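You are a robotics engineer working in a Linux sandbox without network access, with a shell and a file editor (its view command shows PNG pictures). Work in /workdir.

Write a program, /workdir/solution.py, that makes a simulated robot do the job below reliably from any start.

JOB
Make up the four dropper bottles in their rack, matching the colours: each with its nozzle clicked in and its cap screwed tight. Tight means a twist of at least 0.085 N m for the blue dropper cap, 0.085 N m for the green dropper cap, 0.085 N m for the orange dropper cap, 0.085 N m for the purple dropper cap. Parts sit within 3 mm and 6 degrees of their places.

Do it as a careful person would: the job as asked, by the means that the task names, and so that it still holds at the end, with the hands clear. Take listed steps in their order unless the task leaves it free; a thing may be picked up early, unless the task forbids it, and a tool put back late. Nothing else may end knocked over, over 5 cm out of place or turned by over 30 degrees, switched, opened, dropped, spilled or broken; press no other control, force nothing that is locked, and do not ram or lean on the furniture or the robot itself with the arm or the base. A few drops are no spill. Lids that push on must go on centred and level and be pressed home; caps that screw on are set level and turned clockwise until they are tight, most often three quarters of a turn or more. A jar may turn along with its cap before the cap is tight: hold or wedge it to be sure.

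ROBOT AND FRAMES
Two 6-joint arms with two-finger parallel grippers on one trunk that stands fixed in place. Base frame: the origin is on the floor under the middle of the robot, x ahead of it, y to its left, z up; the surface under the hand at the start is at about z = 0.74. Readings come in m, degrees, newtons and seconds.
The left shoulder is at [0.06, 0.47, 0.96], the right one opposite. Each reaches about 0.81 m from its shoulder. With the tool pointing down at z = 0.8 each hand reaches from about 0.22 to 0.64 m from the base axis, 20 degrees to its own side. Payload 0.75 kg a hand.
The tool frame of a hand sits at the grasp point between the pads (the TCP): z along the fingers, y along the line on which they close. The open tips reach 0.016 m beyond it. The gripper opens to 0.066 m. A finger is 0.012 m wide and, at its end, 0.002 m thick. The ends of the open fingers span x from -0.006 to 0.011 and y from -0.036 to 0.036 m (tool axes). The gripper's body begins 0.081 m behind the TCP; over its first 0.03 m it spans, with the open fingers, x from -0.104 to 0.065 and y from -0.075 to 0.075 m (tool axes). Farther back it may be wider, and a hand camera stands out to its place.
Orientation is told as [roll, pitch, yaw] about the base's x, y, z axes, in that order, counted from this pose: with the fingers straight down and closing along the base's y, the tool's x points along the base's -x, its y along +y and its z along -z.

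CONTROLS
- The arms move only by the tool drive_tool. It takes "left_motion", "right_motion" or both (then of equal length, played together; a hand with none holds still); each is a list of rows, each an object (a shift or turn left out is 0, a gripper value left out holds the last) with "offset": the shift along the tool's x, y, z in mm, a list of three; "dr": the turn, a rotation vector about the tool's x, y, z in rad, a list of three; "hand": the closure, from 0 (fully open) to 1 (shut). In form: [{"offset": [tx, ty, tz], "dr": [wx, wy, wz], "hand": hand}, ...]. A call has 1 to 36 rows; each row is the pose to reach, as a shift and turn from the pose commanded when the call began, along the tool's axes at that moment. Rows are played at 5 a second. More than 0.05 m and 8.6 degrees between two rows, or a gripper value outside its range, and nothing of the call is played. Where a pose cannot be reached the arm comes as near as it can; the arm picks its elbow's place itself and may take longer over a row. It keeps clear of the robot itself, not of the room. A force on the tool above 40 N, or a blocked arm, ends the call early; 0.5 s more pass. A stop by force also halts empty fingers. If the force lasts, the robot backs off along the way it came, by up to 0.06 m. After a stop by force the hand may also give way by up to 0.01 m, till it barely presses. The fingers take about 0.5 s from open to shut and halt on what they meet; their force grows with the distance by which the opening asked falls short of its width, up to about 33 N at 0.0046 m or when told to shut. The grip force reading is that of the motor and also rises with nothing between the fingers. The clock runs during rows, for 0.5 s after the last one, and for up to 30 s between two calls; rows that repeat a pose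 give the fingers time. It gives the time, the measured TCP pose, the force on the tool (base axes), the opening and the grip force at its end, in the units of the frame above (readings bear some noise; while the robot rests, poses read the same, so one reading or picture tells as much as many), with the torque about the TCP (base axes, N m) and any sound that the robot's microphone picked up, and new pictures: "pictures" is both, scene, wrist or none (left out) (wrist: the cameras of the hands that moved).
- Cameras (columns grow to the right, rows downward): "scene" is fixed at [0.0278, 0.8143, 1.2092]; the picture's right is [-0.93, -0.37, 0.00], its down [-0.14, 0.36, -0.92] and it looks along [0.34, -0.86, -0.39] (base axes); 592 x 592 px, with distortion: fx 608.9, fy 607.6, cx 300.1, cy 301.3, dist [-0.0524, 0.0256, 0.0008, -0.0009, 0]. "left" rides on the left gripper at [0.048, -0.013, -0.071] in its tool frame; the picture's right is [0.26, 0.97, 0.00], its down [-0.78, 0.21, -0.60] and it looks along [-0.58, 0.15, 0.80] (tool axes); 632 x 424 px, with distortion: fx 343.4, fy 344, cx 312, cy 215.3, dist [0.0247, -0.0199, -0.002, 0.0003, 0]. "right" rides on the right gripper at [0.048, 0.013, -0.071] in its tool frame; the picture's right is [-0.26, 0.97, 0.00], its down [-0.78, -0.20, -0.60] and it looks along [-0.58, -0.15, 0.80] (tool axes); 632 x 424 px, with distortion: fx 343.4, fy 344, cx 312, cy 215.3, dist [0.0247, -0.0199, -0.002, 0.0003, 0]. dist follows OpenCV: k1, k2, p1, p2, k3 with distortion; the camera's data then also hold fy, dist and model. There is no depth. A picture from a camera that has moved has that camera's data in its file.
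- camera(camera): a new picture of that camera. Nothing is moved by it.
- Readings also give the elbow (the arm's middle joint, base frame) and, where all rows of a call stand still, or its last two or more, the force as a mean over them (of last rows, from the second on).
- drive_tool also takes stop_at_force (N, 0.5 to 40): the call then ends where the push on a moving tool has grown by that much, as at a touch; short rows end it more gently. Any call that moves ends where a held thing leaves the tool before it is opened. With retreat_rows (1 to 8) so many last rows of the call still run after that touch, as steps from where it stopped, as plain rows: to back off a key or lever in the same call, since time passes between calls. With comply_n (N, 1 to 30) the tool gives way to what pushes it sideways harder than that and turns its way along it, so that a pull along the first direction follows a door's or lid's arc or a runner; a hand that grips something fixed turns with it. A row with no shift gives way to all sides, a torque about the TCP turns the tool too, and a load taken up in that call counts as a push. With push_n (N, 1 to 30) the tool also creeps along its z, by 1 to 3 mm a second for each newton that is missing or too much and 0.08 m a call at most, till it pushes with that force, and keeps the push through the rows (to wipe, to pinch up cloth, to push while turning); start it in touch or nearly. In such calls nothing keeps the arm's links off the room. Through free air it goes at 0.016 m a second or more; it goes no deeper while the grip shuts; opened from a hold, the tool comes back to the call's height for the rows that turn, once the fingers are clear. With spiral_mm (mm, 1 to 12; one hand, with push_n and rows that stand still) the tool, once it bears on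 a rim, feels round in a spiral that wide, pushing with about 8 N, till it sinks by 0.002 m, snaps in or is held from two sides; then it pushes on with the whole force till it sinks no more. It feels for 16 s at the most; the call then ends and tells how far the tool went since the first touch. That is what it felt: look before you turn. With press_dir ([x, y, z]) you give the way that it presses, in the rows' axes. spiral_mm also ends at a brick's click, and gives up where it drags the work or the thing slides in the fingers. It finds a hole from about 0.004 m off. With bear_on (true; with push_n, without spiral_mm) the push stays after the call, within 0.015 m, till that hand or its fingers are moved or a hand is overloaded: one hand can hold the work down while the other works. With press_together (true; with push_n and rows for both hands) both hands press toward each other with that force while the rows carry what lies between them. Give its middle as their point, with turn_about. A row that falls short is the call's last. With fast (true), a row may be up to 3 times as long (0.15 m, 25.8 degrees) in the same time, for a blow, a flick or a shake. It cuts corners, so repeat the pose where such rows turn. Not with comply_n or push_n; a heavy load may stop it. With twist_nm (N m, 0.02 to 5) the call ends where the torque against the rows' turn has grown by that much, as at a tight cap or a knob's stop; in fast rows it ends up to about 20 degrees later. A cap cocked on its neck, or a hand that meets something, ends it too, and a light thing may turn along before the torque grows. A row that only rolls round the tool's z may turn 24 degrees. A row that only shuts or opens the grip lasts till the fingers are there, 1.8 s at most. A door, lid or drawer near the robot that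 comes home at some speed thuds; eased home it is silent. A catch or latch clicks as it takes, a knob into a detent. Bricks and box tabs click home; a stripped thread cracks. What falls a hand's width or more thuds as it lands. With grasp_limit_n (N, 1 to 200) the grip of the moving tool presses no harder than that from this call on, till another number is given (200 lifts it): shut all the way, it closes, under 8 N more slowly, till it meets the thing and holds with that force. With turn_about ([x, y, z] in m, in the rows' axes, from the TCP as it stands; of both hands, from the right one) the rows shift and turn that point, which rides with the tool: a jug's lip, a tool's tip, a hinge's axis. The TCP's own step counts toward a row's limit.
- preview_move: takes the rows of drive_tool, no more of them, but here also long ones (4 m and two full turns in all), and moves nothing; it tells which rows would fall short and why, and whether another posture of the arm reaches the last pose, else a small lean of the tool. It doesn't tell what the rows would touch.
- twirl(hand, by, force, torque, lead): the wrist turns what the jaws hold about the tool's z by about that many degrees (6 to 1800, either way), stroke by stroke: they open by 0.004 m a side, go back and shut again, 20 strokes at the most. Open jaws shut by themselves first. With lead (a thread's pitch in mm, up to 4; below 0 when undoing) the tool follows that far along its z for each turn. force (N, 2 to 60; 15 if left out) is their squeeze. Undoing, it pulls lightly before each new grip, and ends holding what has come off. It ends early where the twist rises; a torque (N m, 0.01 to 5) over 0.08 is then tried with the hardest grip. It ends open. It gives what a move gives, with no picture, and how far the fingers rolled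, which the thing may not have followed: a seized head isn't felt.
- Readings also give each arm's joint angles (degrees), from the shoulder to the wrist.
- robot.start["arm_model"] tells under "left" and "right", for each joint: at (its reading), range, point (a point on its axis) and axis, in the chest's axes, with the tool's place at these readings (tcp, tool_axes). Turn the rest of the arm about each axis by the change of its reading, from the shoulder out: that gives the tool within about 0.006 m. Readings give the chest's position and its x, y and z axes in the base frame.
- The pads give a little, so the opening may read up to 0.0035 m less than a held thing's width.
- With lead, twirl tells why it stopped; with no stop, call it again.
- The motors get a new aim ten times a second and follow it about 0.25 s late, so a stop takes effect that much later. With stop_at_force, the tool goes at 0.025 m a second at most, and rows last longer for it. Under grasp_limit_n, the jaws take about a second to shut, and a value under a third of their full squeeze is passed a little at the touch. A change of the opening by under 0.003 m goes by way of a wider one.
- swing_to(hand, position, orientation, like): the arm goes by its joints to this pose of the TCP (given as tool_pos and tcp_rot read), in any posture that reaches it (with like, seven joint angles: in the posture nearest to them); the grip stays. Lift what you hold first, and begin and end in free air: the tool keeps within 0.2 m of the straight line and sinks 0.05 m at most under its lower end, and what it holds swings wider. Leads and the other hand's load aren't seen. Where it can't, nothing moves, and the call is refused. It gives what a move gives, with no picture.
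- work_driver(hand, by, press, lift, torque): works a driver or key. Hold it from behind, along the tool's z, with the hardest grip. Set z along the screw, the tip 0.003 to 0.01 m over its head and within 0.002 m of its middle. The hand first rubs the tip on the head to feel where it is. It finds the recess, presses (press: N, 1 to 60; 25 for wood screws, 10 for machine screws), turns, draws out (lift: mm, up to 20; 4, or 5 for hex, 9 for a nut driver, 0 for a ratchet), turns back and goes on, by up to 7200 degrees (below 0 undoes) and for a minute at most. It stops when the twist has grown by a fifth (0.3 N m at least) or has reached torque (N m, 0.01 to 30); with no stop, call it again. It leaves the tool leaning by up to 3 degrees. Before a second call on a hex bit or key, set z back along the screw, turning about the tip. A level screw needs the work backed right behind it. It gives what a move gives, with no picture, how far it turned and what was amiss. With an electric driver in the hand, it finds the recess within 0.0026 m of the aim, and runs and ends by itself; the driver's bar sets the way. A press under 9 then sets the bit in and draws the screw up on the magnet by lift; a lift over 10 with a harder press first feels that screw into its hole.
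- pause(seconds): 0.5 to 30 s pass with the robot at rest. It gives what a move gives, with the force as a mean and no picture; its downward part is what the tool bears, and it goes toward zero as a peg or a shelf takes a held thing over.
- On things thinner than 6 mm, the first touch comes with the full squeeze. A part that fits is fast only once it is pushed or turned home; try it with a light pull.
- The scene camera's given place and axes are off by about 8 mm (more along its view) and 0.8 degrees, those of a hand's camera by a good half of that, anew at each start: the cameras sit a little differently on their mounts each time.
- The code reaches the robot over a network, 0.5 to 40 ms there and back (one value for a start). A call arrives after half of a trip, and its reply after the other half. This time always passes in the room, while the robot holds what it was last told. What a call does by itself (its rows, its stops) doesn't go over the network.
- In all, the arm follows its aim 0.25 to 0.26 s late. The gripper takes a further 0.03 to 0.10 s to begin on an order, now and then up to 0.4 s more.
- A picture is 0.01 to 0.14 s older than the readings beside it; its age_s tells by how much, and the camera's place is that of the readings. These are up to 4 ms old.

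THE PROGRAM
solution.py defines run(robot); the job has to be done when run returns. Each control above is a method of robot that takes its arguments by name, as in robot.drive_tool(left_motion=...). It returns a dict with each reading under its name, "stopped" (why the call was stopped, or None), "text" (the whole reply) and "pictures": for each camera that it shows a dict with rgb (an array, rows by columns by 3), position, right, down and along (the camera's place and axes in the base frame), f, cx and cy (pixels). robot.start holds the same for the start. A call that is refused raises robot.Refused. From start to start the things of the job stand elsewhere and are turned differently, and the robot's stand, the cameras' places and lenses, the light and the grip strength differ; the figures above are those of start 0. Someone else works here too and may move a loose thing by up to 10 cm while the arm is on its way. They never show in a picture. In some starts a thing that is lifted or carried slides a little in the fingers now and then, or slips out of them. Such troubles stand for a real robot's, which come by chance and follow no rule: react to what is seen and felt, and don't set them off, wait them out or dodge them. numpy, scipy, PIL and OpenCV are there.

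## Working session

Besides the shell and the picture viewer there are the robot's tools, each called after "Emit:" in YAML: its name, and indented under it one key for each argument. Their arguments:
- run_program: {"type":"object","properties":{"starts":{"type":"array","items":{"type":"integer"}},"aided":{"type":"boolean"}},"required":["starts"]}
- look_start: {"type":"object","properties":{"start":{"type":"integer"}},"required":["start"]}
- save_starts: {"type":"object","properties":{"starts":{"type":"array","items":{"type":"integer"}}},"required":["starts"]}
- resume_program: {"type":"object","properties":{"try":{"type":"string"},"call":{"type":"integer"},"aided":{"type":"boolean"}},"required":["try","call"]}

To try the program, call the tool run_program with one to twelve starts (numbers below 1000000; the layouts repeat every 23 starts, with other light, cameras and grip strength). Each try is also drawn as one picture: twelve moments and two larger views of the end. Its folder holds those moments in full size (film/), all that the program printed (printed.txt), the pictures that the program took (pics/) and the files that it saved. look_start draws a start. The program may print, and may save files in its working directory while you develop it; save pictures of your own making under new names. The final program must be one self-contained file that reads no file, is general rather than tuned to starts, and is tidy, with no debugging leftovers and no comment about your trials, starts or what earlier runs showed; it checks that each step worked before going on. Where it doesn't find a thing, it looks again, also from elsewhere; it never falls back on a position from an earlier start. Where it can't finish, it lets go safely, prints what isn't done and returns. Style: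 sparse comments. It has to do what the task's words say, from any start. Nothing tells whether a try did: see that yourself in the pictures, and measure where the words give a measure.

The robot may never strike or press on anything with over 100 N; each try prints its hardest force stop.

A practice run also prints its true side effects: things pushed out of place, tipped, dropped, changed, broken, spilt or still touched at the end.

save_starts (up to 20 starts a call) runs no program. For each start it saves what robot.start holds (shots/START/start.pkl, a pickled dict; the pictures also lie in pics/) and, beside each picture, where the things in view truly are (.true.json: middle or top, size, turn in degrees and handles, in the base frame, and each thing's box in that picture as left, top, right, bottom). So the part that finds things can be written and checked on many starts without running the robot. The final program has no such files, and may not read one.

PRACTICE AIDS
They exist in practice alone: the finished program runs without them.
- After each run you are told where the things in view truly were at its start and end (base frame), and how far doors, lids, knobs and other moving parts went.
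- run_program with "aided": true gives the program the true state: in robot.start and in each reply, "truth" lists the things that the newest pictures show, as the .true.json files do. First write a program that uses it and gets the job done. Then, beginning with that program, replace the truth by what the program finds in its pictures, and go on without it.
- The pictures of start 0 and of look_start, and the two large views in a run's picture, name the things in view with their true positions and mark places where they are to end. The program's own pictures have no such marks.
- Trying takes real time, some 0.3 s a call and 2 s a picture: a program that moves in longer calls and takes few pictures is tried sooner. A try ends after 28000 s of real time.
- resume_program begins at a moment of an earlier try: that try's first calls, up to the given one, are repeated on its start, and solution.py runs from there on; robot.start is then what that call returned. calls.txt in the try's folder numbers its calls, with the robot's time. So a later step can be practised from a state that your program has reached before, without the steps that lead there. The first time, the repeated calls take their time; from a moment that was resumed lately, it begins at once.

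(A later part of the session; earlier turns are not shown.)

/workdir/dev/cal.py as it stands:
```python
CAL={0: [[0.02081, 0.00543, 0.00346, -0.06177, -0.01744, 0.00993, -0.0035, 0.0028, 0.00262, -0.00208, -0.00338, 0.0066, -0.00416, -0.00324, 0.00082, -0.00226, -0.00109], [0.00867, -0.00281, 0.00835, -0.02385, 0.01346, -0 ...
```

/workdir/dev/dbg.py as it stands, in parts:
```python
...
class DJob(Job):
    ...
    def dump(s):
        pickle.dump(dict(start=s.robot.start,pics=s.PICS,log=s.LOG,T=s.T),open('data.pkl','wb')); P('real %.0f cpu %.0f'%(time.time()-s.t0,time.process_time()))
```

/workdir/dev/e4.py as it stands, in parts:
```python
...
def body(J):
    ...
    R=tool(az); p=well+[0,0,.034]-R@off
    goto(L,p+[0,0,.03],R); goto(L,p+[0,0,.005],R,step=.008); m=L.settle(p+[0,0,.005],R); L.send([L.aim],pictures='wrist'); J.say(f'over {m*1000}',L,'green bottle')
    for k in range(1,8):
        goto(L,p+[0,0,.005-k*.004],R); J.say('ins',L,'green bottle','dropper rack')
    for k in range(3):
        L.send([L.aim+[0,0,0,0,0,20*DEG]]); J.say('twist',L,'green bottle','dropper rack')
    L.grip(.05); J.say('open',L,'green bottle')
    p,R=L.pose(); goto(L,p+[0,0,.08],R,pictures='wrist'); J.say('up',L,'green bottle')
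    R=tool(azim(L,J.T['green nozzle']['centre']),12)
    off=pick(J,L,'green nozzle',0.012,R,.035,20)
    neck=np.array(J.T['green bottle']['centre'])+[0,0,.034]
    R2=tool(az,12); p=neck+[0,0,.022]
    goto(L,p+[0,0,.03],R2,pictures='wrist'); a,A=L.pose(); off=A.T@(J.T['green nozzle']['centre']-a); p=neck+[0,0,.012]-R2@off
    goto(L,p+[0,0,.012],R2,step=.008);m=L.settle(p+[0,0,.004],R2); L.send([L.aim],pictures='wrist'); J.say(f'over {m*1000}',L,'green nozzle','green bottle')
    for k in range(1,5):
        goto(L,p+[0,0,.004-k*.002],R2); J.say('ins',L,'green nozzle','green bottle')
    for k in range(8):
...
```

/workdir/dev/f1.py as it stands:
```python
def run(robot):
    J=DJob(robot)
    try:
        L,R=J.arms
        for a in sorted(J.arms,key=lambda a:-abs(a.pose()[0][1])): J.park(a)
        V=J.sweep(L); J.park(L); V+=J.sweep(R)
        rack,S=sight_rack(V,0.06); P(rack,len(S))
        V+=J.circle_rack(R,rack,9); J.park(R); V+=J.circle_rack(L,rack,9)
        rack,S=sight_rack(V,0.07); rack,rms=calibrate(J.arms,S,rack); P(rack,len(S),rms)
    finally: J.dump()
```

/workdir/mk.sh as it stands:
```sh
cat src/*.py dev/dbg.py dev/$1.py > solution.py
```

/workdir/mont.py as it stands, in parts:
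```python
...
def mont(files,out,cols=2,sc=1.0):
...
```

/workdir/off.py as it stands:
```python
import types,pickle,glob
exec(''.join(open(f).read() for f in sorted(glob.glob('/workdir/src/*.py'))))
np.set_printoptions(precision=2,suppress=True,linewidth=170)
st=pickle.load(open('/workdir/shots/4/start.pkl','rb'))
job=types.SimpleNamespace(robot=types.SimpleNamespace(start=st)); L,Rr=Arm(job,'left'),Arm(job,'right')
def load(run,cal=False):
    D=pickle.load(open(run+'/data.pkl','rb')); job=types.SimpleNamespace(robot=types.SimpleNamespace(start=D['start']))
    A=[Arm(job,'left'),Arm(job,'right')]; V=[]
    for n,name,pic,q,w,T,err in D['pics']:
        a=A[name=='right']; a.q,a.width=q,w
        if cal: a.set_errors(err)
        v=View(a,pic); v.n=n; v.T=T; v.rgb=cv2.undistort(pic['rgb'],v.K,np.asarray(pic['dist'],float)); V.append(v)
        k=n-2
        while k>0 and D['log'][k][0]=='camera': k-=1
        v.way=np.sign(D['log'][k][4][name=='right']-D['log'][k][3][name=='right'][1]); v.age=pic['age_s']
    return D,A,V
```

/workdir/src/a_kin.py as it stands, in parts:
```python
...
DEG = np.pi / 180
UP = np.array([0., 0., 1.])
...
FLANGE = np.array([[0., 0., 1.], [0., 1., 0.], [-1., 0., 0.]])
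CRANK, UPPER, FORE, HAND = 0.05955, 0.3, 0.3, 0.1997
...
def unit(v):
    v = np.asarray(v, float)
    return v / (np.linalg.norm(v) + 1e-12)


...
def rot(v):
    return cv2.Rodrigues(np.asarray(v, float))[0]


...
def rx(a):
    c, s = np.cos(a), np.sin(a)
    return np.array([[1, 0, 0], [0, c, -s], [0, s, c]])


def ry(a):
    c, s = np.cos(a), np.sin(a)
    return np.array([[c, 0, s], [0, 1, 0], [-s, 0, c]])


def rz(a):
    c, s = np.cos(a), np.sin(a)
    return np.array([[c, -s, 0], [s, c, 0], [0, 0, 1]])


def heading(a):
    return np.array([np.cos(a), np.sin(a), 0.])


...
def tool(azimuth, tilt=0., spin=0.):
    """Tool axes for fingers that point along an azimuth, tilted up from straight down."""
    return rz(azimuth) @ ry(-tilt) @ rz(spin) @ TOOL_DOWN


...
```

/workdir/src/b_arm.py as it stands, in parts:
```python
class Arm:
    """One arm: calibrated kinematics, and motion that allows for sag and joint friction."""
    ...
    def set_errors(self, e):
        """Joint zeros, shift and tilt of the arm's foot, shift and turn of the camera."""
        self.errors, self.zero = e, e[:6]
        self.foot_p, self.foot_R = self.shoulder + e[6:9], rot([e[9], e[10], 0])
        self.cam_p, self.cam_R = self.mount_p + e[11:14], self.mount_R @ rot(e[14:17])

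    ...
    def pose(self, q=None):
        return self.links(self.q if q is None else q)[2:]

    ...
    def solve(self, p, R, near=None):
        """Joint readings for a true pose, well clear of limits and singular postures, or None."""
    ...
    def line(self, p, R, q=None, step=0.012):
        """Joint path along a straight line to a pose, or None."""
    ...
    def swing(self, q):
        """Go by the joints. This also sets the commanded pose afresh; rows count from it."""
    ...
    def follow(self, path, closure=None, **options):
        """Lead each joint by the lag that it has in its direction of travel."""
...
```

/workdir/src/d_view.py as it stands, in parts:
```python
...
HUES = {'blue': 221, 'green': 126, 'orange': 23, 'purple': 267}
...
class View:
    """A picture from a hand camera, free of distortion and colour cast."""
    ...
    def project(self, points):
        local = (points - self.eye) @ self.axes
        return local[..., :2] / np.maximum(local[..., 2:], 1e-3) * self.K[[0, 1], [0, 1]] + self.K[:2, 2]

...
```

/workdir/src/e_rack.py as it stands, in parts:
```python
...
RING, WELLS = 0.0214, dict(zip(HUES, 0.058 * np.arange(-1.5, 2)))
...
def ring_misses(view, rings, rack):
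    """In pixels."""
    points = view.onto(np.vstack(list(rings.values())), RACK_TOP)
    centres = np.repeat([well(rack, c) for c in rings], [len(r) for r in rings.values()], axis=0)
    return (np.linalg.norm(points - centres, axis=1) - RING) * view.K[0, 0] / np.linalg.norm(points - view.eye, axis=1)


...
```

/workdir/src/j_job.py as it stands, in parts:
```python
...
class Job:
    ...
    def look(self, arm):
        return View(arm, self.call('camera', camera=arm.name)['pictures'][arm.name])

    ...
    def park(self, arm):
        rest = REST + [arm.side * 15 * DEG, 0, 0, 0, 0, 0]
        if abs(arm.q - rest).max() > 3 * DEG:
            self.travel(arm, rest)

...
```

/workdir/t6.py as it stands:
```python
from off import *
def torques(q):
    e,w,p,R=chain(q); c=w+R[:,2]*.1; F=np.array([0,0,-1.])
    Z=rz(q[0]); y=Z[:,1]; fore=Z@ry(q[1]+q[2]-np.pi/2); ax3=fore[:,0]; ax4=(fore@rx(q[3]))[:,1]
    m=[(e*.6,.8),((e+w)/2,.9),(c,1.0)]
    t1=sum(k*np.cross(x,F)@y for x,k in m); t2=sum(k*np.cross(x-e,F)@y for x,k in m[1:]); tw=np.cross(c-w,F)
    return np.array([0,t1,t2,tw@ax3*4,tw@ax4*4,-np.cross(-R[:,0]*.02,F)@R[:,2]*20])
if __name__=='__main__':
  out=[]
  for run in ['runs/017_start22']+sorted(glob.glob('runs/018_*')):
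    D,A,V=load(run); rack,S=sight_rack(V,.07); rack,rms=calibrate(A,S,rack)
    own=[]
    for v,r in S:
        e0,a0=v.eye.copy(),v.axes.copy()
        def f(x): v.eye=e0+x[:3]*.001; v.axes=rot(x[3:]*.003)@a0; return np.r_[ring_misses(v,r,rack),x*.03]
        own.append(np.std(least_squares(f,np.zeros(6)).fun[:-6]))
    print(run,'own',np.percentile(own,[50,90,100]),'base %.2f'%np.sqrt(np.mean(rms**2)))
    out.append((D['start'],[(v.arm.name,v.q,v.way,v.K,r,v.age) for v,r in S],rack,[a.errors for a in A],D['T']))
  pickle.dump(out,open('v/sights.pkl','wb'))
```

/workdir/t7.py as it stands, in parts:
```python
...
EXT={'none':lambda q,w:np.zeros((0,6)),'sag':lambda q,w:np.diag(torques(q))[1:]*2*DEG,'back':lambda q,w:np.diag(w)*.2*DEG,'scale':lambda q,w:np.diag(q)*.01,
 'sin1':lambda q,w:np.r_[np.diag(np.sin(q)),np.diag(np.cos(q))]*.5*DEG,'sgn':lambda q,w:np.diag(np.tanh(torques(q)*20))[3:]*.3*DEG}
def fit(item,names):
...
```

```bash
cd /workdir; cat > t8.py <<'EOF'
from t7 import *
items=pickle.load(open('v/sights.pkl','rb'))
for names in (['back','sag'],['back','sin1'],['back','sgn'],['back','sag','sin1']): print(names,[round(float(np.sqrt(np.mean(fit(it,names)[0]**2))),2) for it in items])
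for it in items:
    r,x=fit(it,['back','sag']); print(x[0,17:].round(1),x[1,17:].round(1),np.sort(r)[-3:])
EOF
python3 t8.py
```

```text
['back', 'sag'] [0.35, 0.24, 0.42, 0.44, 0.27, 0.24]
['back', 'sin1'] [0.3, 0.21, 0.33, 0.32, 0.24, 0.22]
['back', 'sgn'] [0.36, 0.25, 0.44, 0.43, 0.28, 0.25]
['back', 'sag', 'sin1'] [0.29, 0.2, 0.31, 0.29, 0.23, 0.21]
[ 0.5 -0.1  0.2 -0.5  0.4  0.3  0.4 -0.7  0.5 -0.1  0.1] [ 0.2  0.5  0.5  0.5  0.4  0.6  0.2  0.   0.6 -0.1  0.4] [0.51 0.53 0.62]
[ 0.2  0.3  0.1 -0.  -0.2 -0.3 -0.1  0.3  0.4 -0.1 -0.1] [ 0.1 -0.1 -0.1  0.1  0.1  0.2 -0.   1.3  0.5  0.4 -0. ] [0.32 0.34 0.42]
[ 0.3  1.1  0.5 -0.3  0.  -0.7 -0.2 -0.  -0.1 -0.5 -0.1] [ 0.4 -0.3 -0.2 -0.4  0.  -0.1 -0.   2.4  0.2  0.1 -0.3] [0.54 0.55 0.74]
[ 0.2  0.1 -0.3  0.1 -0.2  0.5 -0.1  2.  -0.5 -0.3  0.1] [ 0.1  0.  -0.4  0.  -0.6 -0.2 -0.1 -2.6  0.2  0.3  0.4] [0.55 0.6  0.81]
[ 0.  -0.   0.  -0.1  0.  -0.1  0.2 -0.1 -0.1 -0.1 -0.1] [-0.   0.  -0.  -0.2 -0.1 -0.3  0.   0.4 -0.4 -0.5 -0.2] [0.37 0.39 0.42]
[ 0.1 -0.3 -0.7  0.2 -0.4 -0.3 -0.3  0.6  0.3  0.1 -0. ] [ 0.1  0.1  0.2 -0.   0.3 -0.1  0.  -0.5 -0.4 -0.1 -0. ] [0.28 0.35 0.36]
```

```bash
cd /workdir; cat > t9.py <<'EOF'
from t7 import *
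def fk(q,g):
    # g: 6x6 extra shift/rot after each joint
    R=np.eye(3); p=np.zeros(3)
    steps=[(rz(q[0]),[0,0,0]),(ry(q[1]),[CRANK,0,UPPER]),(ry(q[2]-np.pi/2),[FORE,0,0]),(rx(q[3]),[0,0,0]),(ry(q[4]),[0,0,0]),(rx(q[5]),[HAND,0,0])]
    for (J,l),e in zip(steps,g):
        R=R@J; p=p+R@(l+e[:3])
        if e[3:].any(): R=R@rot(e[3:])
    return p,R@FLANGE
def fit2(item,idx,names=['none'],intr=False):
    start,S,rack,errs,T=item; job=types.SimpleNamespace(robot=types.SimpleNamespace(start=start)); A={n:Arm(job,n) for n in('left','right')}
    VV=[]
    for n,q,w,K,r,age in S:
        v=View.__new__(View); v.arm=A[n]; v.q0=q; v.K=K; v.B=np.vstack([EXT[k](q,w) for k in names]); VV.append((v,{c:x[::3] for c,x in r.items()}))
    m=len(idx); m2=len(VV[0][0].B)+intr
    def f(x,parts=False):
        y=x[3:].reshape(2,-1); o=[]; G=[]
        for a,e in zip(A.values(),y):
            a.set_errors(e[:17]*spread); g=np.zeros(36); g[idx]=e[17:17+m]; G.append(g.reshape(6,6)*[.002,.002,.002,.005,.005,.005])
        for v,r in VV:
            j=int(v.arm.name=='right'); a=v.arm; p,R=fk(v.q0+a.zero+y[j,17+m+intr:]@v.B,G[j]); p,R=a.foot_p+a.foot_R@p,a.foot_R@R; v.eye,v.axes=p+R@a.cam_p,R@a.cam_R
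            if intr: v.axes=v.axes*[1,1,1+.01*y[j,17+m]]
            o.append(ring_misses(v,r,rack+x[:3]*.01))
        return o if parts else np.concatenate(o+[x[3:]*.5])
    s=least_squares(f,np.r_[np.zeros(3),errs[0]/spread,np.zeros(m+m2),errs[1]/spread,np.zeros(m+m2)],max_nfev=5)
    return np.sqrt(np.mean(np.concatenate(f(s.x,True))**2)).round(2),s.x[3:].reshape(2,-1)[:,17:]
if __name__=='__main__':
  items=pickle.load(open('v/sights.pkl','rb'))
  print('intr',[(lambda r:(float(r[0]),r[1].ravel().round(1)))(fit2(it,[],intr=True)) for it in items])
  for name,idx in (('len',[0,6,8,12,14,18,20,24]),('shift',[i for i in range(30) if i%6<3]),('twist',[i for i in range(30) if i%6>=3]),('all',list(range(30)))):
    print(name,[float(fit2(it,idx)[0]) for it in items])
EOF
python3 t9.py
```

```text
intr [(0.59, array([0.1, 2.1])), (0.31, array([0.4, 0.7])), (0.71, array([2.6, 1.7])), (0.67, array([-0.3,  0.8])), (0.29, array([0.5, 0.8])), (0.3, array([0.9, 0.7]))]
len [0.48, 0.28, 0.66, 0.59, 0.29, 0.28]
shift [0.42, 0.27, 0.62, 0.53, 0.28, 0.26]
twist [0.47, 0.28, 0.67, 0.58, 0.28, 0.26]
all [0.39, 0.24, 0.47, 0.42, 0.26, 0.24]
```

```bash
cd /workdir; cat > t10.py <<'EOF'
import t7
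from t7 import *
import off
items=pickle.load(open('v/sights.pkl','rb'))
def test(names,sp,rad):
    off.WELLS.update(zip(HUES,sp*np.arange(-1.5,2))); off.RING=rad
    return np.array([np.sqrt(np.mean(fit(it,names)[0]**2)) for it in items]).round(3)
for sp,rad in((.058,.0214),(.0575,.0212),(.0585,.0216),(.058,.0213),(.058,.0215)): print(sp,rad,test(['back','sin1'],sp,rad))
EOF
python3 t10.py; python3 -c "
import json
for t in json.load(open('/workdir/shots/4/pics/000_scene.true.json'))['things'][:3]: print(t)
print(json.load(open('/workdir/shots/4/pics/000_scene.true.json')).keys())"
```

```text
0.058 0.0214 [0.29 0.21 0.33 0.32 0.24 0.22]
0.0575 0.0212 [0.31 0.21 0.33 0.32 0.24 0.24]
0.0585 0.0216 [0.29 0.21 0.33 0.33 0.24 0.21]
0.058 0.0213 [0.3  0.23 0.32 0.32 0.25 0.23]
0.058 0.0215 [0.31 0.23 0.35 0.34 0.25 0.23]
{'name': 'dropper rack', 'centre': [0.463, 0.049, 0.751], 'size': [0.236, 0.064, 0.022], 'yaw': -90.0, 'tilt': 0, 'foot_top_z': [0.74, 0.762], 'box': [233, 224, 314, 330]}
{'name': 'blue dropper bottle', 'centre': [0.388, 0.194, 0.774], 'size': [0.03, 0.03, 0.068], 'yaw': -1.0, 'tilt': 0, 'foot_top_z': [0.74, 0.808], 'box': [279, 318, 299, 357]}
{'name': 'green dropper bottle', 'centre': [0.545, 0.198, 0.774], 'size': [0.03, 0.03, 0.068], 'yaw': 35.0, 'tilt': 0, 'foot_top_z': [0.74, 0.808], 'box': [184, 295, 206, 335]}
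dict_keys(['time_s', 'things'])
```

```bash
cd /workdir; cat dev/cal.py > dev/f2.py; cat >> dev/f2.py <<'EOF'
def run(robot):
    J=DJob(robot)
    try:
        L,R=J.arms
        for a,e in zip(J.arms,CAL[4]): a.set_errors(np.array(e))
        for a in sorted(J.arms,key=lambda a:-abs(a.pose()[0][1])): J.park(a)
        for a,c,az,z in ((R,[.34,-.073,0],25,.772),(R,[.448,-.116,0],15,.778),(L,[.446,.514,0],35,.79)):
            T=tool(az*DEG,60*DEG); p=np.array(c)+[0,0,z]
            a.swing(a.solve(p-heading(az*DEG)*.04+[0,0,.14],T))
            for back in (.04,.012):
                a.follow(a.line(p-heading(az*DEG)*back,T)); J.look(a)
            a.follow(a.line(p-heading(az*DEG)*.04+[0,0,.14],T))
    finally: J.dump()
EOF
sh mk.sh f2
```

```text
(no output)
```

Emit:
run_program:
  starts: [4]
  aided: true

```text
start 4: the program ran to its end; ended at 35 s after 22 calls; force stops 0; side effects: none; picture: runs/019_start4/film.png
truly, at the start (base frame, m): dropper rack middle [0.463, 0.049, 0.751], turned -90.0 degrees; blue dropper bottle middle [0.388, 0.194, 0.774], turned -1.0 degrees; green dropper bottle middle [0.545, 0.198, 0.774], turned 35.0 degrees; orange dropper bottle middle [0.446, 0.514, 0.774], turned 62.0 degrees; purple dropper bottle middle [0.307, 0.2, 0.774], turned -166.0 degrees; blue dropper nozzle middle [0.577, 0.024, 0.752], turned -136.0 degrees; blue dropper cap middle [0.462, -0.259, 0.762], turned 116.0 degrees; green dropper nozzle middle [0.34, -0.073, 0.752], turned 56.0 degrees; green dropper cap middle [0.365, 0.081, 0.758], turned 152.0 degrees; orange dropper nozzle middle [0.597, 0.103, 0.752], turned 156.0 degrees; orange dropper cap middle [0.448, -0.116, 0.758], turned -164.0 degrees; purple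 dropper nozzle middle [0.6, -0.073, 0.752], turned -139.0 degrees; purple dropper cap middle [0.568, -0.248, 0.762], turned -69.0 degrees; job tray middle [0.475, 0.347, 0.746], turned -90.0 degrees; job tray middle [0.485, -0.277, 0.748], turned -74.0 degrees
truly, at the end (base frame, m): dropper rack middle [0.463, 0.049, 0.751], turned -90.0 degrees; blue dropper bottle middle [0.388, 0.194, 0.774], turned -1.0 degrees; green dropper bottle middle [0.545, 0.198, 0.774], turned 35.0 degrees; orange dropper bottle middle [0.446, 0.514, 0.774], turned 62.0 degrees; blue dropper nozzle middle [0.577, 0.024, 0.752], turned -136.0 degrees; blue dropper cap middle [0.462, -0.259, 0.762], turned 116.0 degrees; green dropper nozzle middle [0.34, -0.073, 0.752], turned 56.0 degrees; green dropper cap middle [0.365, 0.081, 0.758], turned 152.0 degrees; orange dropper nozzle middle [0.597, 0.103, 0.752], turned 156.0 degrees; orange dropper cap middle [0.448, -0.116, 0.758], turned -164.0 degrees; purple dropper nozzle middle [0.6, -0.073, 0.752], turned -139.0 degrees; purple dropper cap middle [0.568, -0.248, 0.762], turned -69.0 degrees; job tray middle [0.485, -0.277, 0.748], turned -74.0 degrees; job tray middle [0.475, 0.347, 0.746], turned -90.0 degrees; leaflet middle [0.743, 0.065, 0.873], turned -89.0 degrees
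```

```bash
cd /workdir; cat > t11.py <<'EOF'
from off import *
from mont import mont
D,A,V=load('runs/019_start4',True); ims=[]
for v,n,h in ((V[1],'green nozzle',.03),(V[3],'orange cap',.044),(V[5],'orange bottle',.076)):
    c=np.array(D['T'][n]['centre'])*[1,1,0]+[0,0,.74]; side=unit(np.cross(UP,c-v.eye)); s=h/800
    z,u=np.mgrid[800:-60:-1,-250:250]*s
    uv=v.project(c+u[...,None]*side+z[...,None]*UP).astype(np.float32)
    im=cv2.remap(v.rgb[...,::-1],uv[...,0],uv[...,1],cv2.INTER_CUBIC); im=(255*(im/255)**.7).astype(np.uint8).copy()
    for k in range(0,int(h*1000),2 if h<.05 else 4):
        y=int(800-k*.001/s); cv2.line(im,(0,y),(40,y),(0,0,255)); cv2.putText(im,str(k),(42,y+4),0,.4,(0,0,255))
    for k in range(-20,21,2):
        x=int(250+k*.001/s); cv2.line(im,(x,0),(x,15 if k%10 else 30),(0,0,255))
    ims.append(im); print(v.eye-c)
mont(ims,'v/m.png',3)
EOF
python3 t11.py
```

```text
[-0.09 -0.03  0.02]
[-0.1  -0.01  0.03]
[-0.08 -0.07  0.05]
```

```bash
cd /workdir; ls; wc -l src/*.py dev/dbg.py dev/f1.py off.py; cat src/a_kin.py src/b_arm.py
```

```text
__pycache__
b0.py
cal1.py
cal2.py
cal3.py
carve.py
dev
fr1.py
mk.sh
mont.py
off.py
old
pics
plotl.py
runs
shots
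solution.py
src
start0
t1.py
t10.py
t11.py
t2.py
t3.py
t4.py
t5.py
t6.py
t7.py
t8.py
t9.py
tab.py
v
  109 src/a_kin.py
  134 src/b_arm.py
   57 src/c_hand.py
  104 src/d_view.py
   92 src/e_rack.py
   58 src/h_world.py
   65 src/j_job.py
   22 dev/dbg.py
   10 dev/f1.py
   16 off.py
  667 total
import functools
import itertools

import cv2
import numpy as np
from scipy.ndimage import map_coordinates
from scipy.optimize import least_squares
from scipy.spatial.transform import Rotation

DEG = np.pi / 180
UP = np.array([0., 0., 1.])
TOOL_DOWN = np.diag([-1., 1., -1.])
FLANGE = np.array([[0., 0., 1.], [0., 1., 0.], [-1., 0., 0.]])
CRANK, UPPER, FORE, HAND = 0.05955, 0.3, 0.3, 0.1997
LOW, HIGH = np.array([-120, -60, 27, -125, -100, -168]) * DEG, np.array([120, 66, 160, 125, 121, 168]) * DEG


def unit(v):
    v = np.asarray(v, float)
    return v / (np.linalg.norm(v) + 1e-12)


def norm(v):
    return float(np.linalg.norm(v))


def rot(v):
    return cv2.Rodrigues(np.asarray(v, float))[0]


def rotvec(R):
    return Rotation.from_matrix(R).as_rotvec()


def rx(a):
    c, s = np.cos(a), np.sin(a)
    return np.array([[1, 0, 0], [0, c, -s], [0, s, c]])


def ry(a):
    c, s = np.cos(a), np.sin(a)
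    return np.array([[c, 0, s], [0, 1, 0], [-s, 0, c]])


def rz(a):
    c, s = np.cos(a), np.sin(a)
    return np.array([[c, -s, 0], [s, c, 0], [0, 0, 1]])


def heading(a):
    return np.array([np.cos(a), np.sin(a), 0.])


def wrap(a):
    return (a + np.pi) % (2 * np.pi) - np.pi


def bearing(v):
    return float(np.arctan2(v[1], v[0]))


def tool(azimuth, tilt=0., spin=0.):
    """Tool axes for fingers that point along an azimuth, tilted up from straight down."""
    return rz(azimuth) @ ry(-tilt) @ rz(spin) @ TOOL_DOWN


def frame(axis):
    """Axes whose z is the given one."""
    return rz(bearing(axis)) @ ry(np.arccos(np.clip(axis[2], -1, 1))) @ rz(-bearing(axis))


def circle(n):
    t = np.arange(n) * 2 * np.pi / n
    return np.c_[np.cos(t), np.sin(t), 0 * t]


class Fault(Exception):
    """A step did not work."""


def chain(q):
    """Elbow, wrist, TCP and tool axes, from the shoulder."""
    waist = rz(q[0])
    fore = waist @ ry(q[1] + q[2] - np.pi / 2)
    elbow = waist @ ry(q[1]) @ [CRANK, 0, UPPER]
    wrist = elbow + fore[:, 0] * FORE
    R = fore @ rx(q[3]) @ ry(q[4]) @ rx(q[5]) @ FLANGE
    return elbow, wrist, wrist + R[:, 2] * HAND, R


def unchain(p, R):
    """Joint angles (elbow up, wrist not flipped) for a TCP pose from the shoulder, or None."""
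    w = p - R[:, 2] * HAND
    r, d, upper = np.hypot(w[0], w[1]), norm(w), np.hypot(CRANK, UPPER)
    c = (d * d - upper ** 2 - FORE ** 2) / (2 * upper * FORE)
    if abs(c) >= 1:
        return None
    bend, crank = np.arccos(c), np.arctan2(CRANK, UPPER)
    q0 = np.arctan2(w[1], w[0])
    q1 = np.arctan2(r, w[2]) - np.arctan2(FORE * np.sin(bend), upper + FORE * c) - crank
    q2 = bend + crank
    W = (rz(q0) @ ry(q1 + q2 - np.pi / 2)).T @ R @ FLANGE.T
    return np.array([q0, q1, q2, np.arctan2(W[1, 0], -W[2, 0]), np.arccos(np.clip(W[0, 0], -1, 1)),
                     np.arctan2(W[0, 1], W[0, 2])])


def flip(q):
    return np.array([q[0], q[1], q[2], wrap(q[3] + np.pi), -q[4], wrap(q[5] + np.pi)])



class Arm:
    """One arm: calibrated kinematics, and motion that allows for sag and joint friction."""

    STIFFNESS = np.array([43., 265., 227., 10.6, 37., 10.4])

    def __init__(self, job, name):
        self.job, self.name = job, name
        start = job.robot.start
        model, chest = start['arm_model'][name], np.array(start['chest position'])
        self.side = 1 if name == 'left' else -1
        self.signs = np.array([-self.side, 1, 1, -self.side, 1, -self.side])
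        self.shoulder = chest + model['point'][1]
        pic, axes = start['pictures'][name], np.array(model['tool_axes'])
        self.mount_p = axes @ (pic['position'] - chest - model['tcp'])
        self.mount_R = rot(rotvec(axes @ np.c_[pic['right'], pic['down'], pic['along']]))
        self.set_errors(np.zeros(17))
        self.lag = np.array([[-.12, -1.9, -.7, -.15, -.35, -.15], [.12, -.35, .1, .15, .05, .15]]) * DEG
        self.way = np.zeros(6)
        self.read(start)
        self.aim, self.synced = self.q.copy(), False
        self.closure, self.held, self.casts = 0., None, []

    def set_errors(self, e):
        """Joint zeros, shift and tilt of the arm's foot, shift and turn of the camera."""
        self.errors, self.zero = e, e[:6]
        self.foot_p, self.foot_R = self.shoulder + e[6:9], rot([e[9], e[10], 0])
        self.cam_p, self.cam_R = self.mount_p + e[11:14], self.mount_R @ rot(e[14:17])

    def joints_at(self, p, R, joints):
        """Joint angles finer than their readings."""
        q = unchain(p - self.shoulder, R)
        q = flip(q) if q is not None and joints[4] < 0 else q
        return q if q is not None and abs(q - joints).max() < DEG else joints

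    def read(self, reply):
        n = self.name
        R = Rotation.from_euler('xyz', reply[n + '_tcp_rot'], degrees=True).as_matrix() @ TOOL_DOWN
        joints = np.array(reply[n + '_joint angles'])[[0, 1, 3, 4, 5, 6]] * self.signs * DEG
        self.q = self.joints_at(reply[n + '_tool_pos'], R, joints)
        self.width, self.squeeze = reply[n + '_grip_width'], reply[n + '_finger_force']
        self.force, self.torque = np.array(reply[n + '_contact_force']), np.array(reply[n + '_wrist_torque'])

    def links(self, q):
        elbow, wrist, p, R = chain(q + self.zero)
        F = self.foot_R
        return self.foot_p + F @ elbow, self.foot_p + F @ wrist, self.foot_p + F @ p, F @ R

    def pose(self, q=None):
        return self.links(self.q if q is None else q)[2:]

    def camera(self, q):
        p, R = self.pose(q)
        return p + R @ self.cam_p, R @ self.cam_R

    def facing(self, p):
        return bearing(p - self.shoulder)

    def solve(self, p, R, near=None):
        """Joint readings for a true pose, well clear of limits and singular postures, or None."""
        q = unchain(self.foot_R.T @ (p - self.foot_p), self.foot_R.T @ R)
        if q is None:
            return None
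        flipped = abs(q[3]) > np.pi / 2 if near is None else near[4] < 0
        q = (flip(q) if flipped else q) - self.zero
        return q if np.all(q > LOW) and np.all(q < HIGH) and abs(q[4]) > 14 * DEG else None

    def jacobian(self, q):
        p, R = self.pose(q)
        moved = [self.pose(q + 1e-5 * d) for d in np.eye(6)]
        return np.array([np.r_[a - p, rotvec(B @ R.T)] for a, B in moved]).T / 1e-5

    def line(self, p, R, q=None, step=0.012):
        """Joint path along a straight line to a pose, or None."""
        p0, R0 = self.pose(q)
        turn = rotvec(R0.T @ R)
        n = int(max(1, np.ceil(norm(p - p0) / step), np.ceil(norm(turn) / (5 * DEG))))
        near = self.q if q is None else q
        path = [self.solve(p0 + (p - p0) * k / n, R0 @ rot(turn * k / n), near) for k in range(1, n + 1)]
        return None if any(q is None for q in path) else path

    def swing(self, q):
        """Go by the joints. This also sets the commanded pose afresh; rows count from it."""
        self.way = np.where(abs(q - self.q) > 0.5 * DEG, np.sign(q - self.q), 0)
        aim = q + np.choose((self.way + 1).astype(int), [self.lag[0], self.lag.mean(0), self.lag[1]])
        _, _, p, R = chain(aim)
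        reply = self.job.call('swing_to', hand=self.name, position=(p + self.shoulder).tolist(),
                              orientation=Rotation.from_matrix(R @ TOOL_DOWN).as_euler('xyz', degrees=True).tolist(),
                              like=np.insert(aim * self.signs / DEG, 2, 0.).tolist())
        self.aim, self.synced = aim, not reply['stopped']

    def send(self, aims, closure=None, **options):
        """Play motor aims as rows."""
        rows = [self.aim]
        todo = list(aims)
        while todo:
            (_, _, a, A), (_, _, b, B) = chain(rows[-1]), chain(todo[0])
            if norm(b - a) > 0.04 or norm(rotvec(A.T @ B)) > 8 * DEG:
                todo.insert(0, (rows[-1] + todo[0]) / 2)
            else:
                rows.append(todo.pop(0))
        if closure is not None:
            self.closure = float(np.clip(closure, 0, 1))
        for first in range(1, len(rows), 36):
            _, _, p0, R0 = chain(self.aim)
            motion = []
            for q in rows[first:first + 36]:
                _, _, p, R = chain(q)
                motion.append({'offset': (R0.T @ (p - p0) * 1000).tolist(), 'dr': rotvec(R0.T @ R).tolist(),
                               'hand': self.closure})
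            reply = self.job.call('drive_tool', **{self.name + '_motion': motion}, **options)
            self.aim = q
            if reply['stopped'] or 'out of reach' in reply['text']:
                self.aim, self.synced = self.q + self.lag.mean(0), False
                break

    def follow(self, path, closure=None, **options):
        """Lead each joint by the lag that it has in its direction of travel."""
        aims, last, lead = [], self.q, self.aim - self.q
        travel = np.zeros(6)
        for q in path:
            moving = abs(q - last) > 0.04 * DEG
            way = np.where(moving, np.sign(q - last), self.way)
            turned = way != self.way
            lead = np.where(turned, np.where(way > 0, self.lag[1], self.lag[0]), lead)
            travel = np.where(turned, 0, travel) + abs(q - last)
            aims.append(q + lead)
            last, self.way = q, way
        self.send(aims, closure, **options)

    def grip(self, width, force=200):
        """Open to a width, or shut (width 0) with a limited force."""
        self.send([self.aim] * 2, 1 - width / 0.066, grasp_limit_n=force)
```

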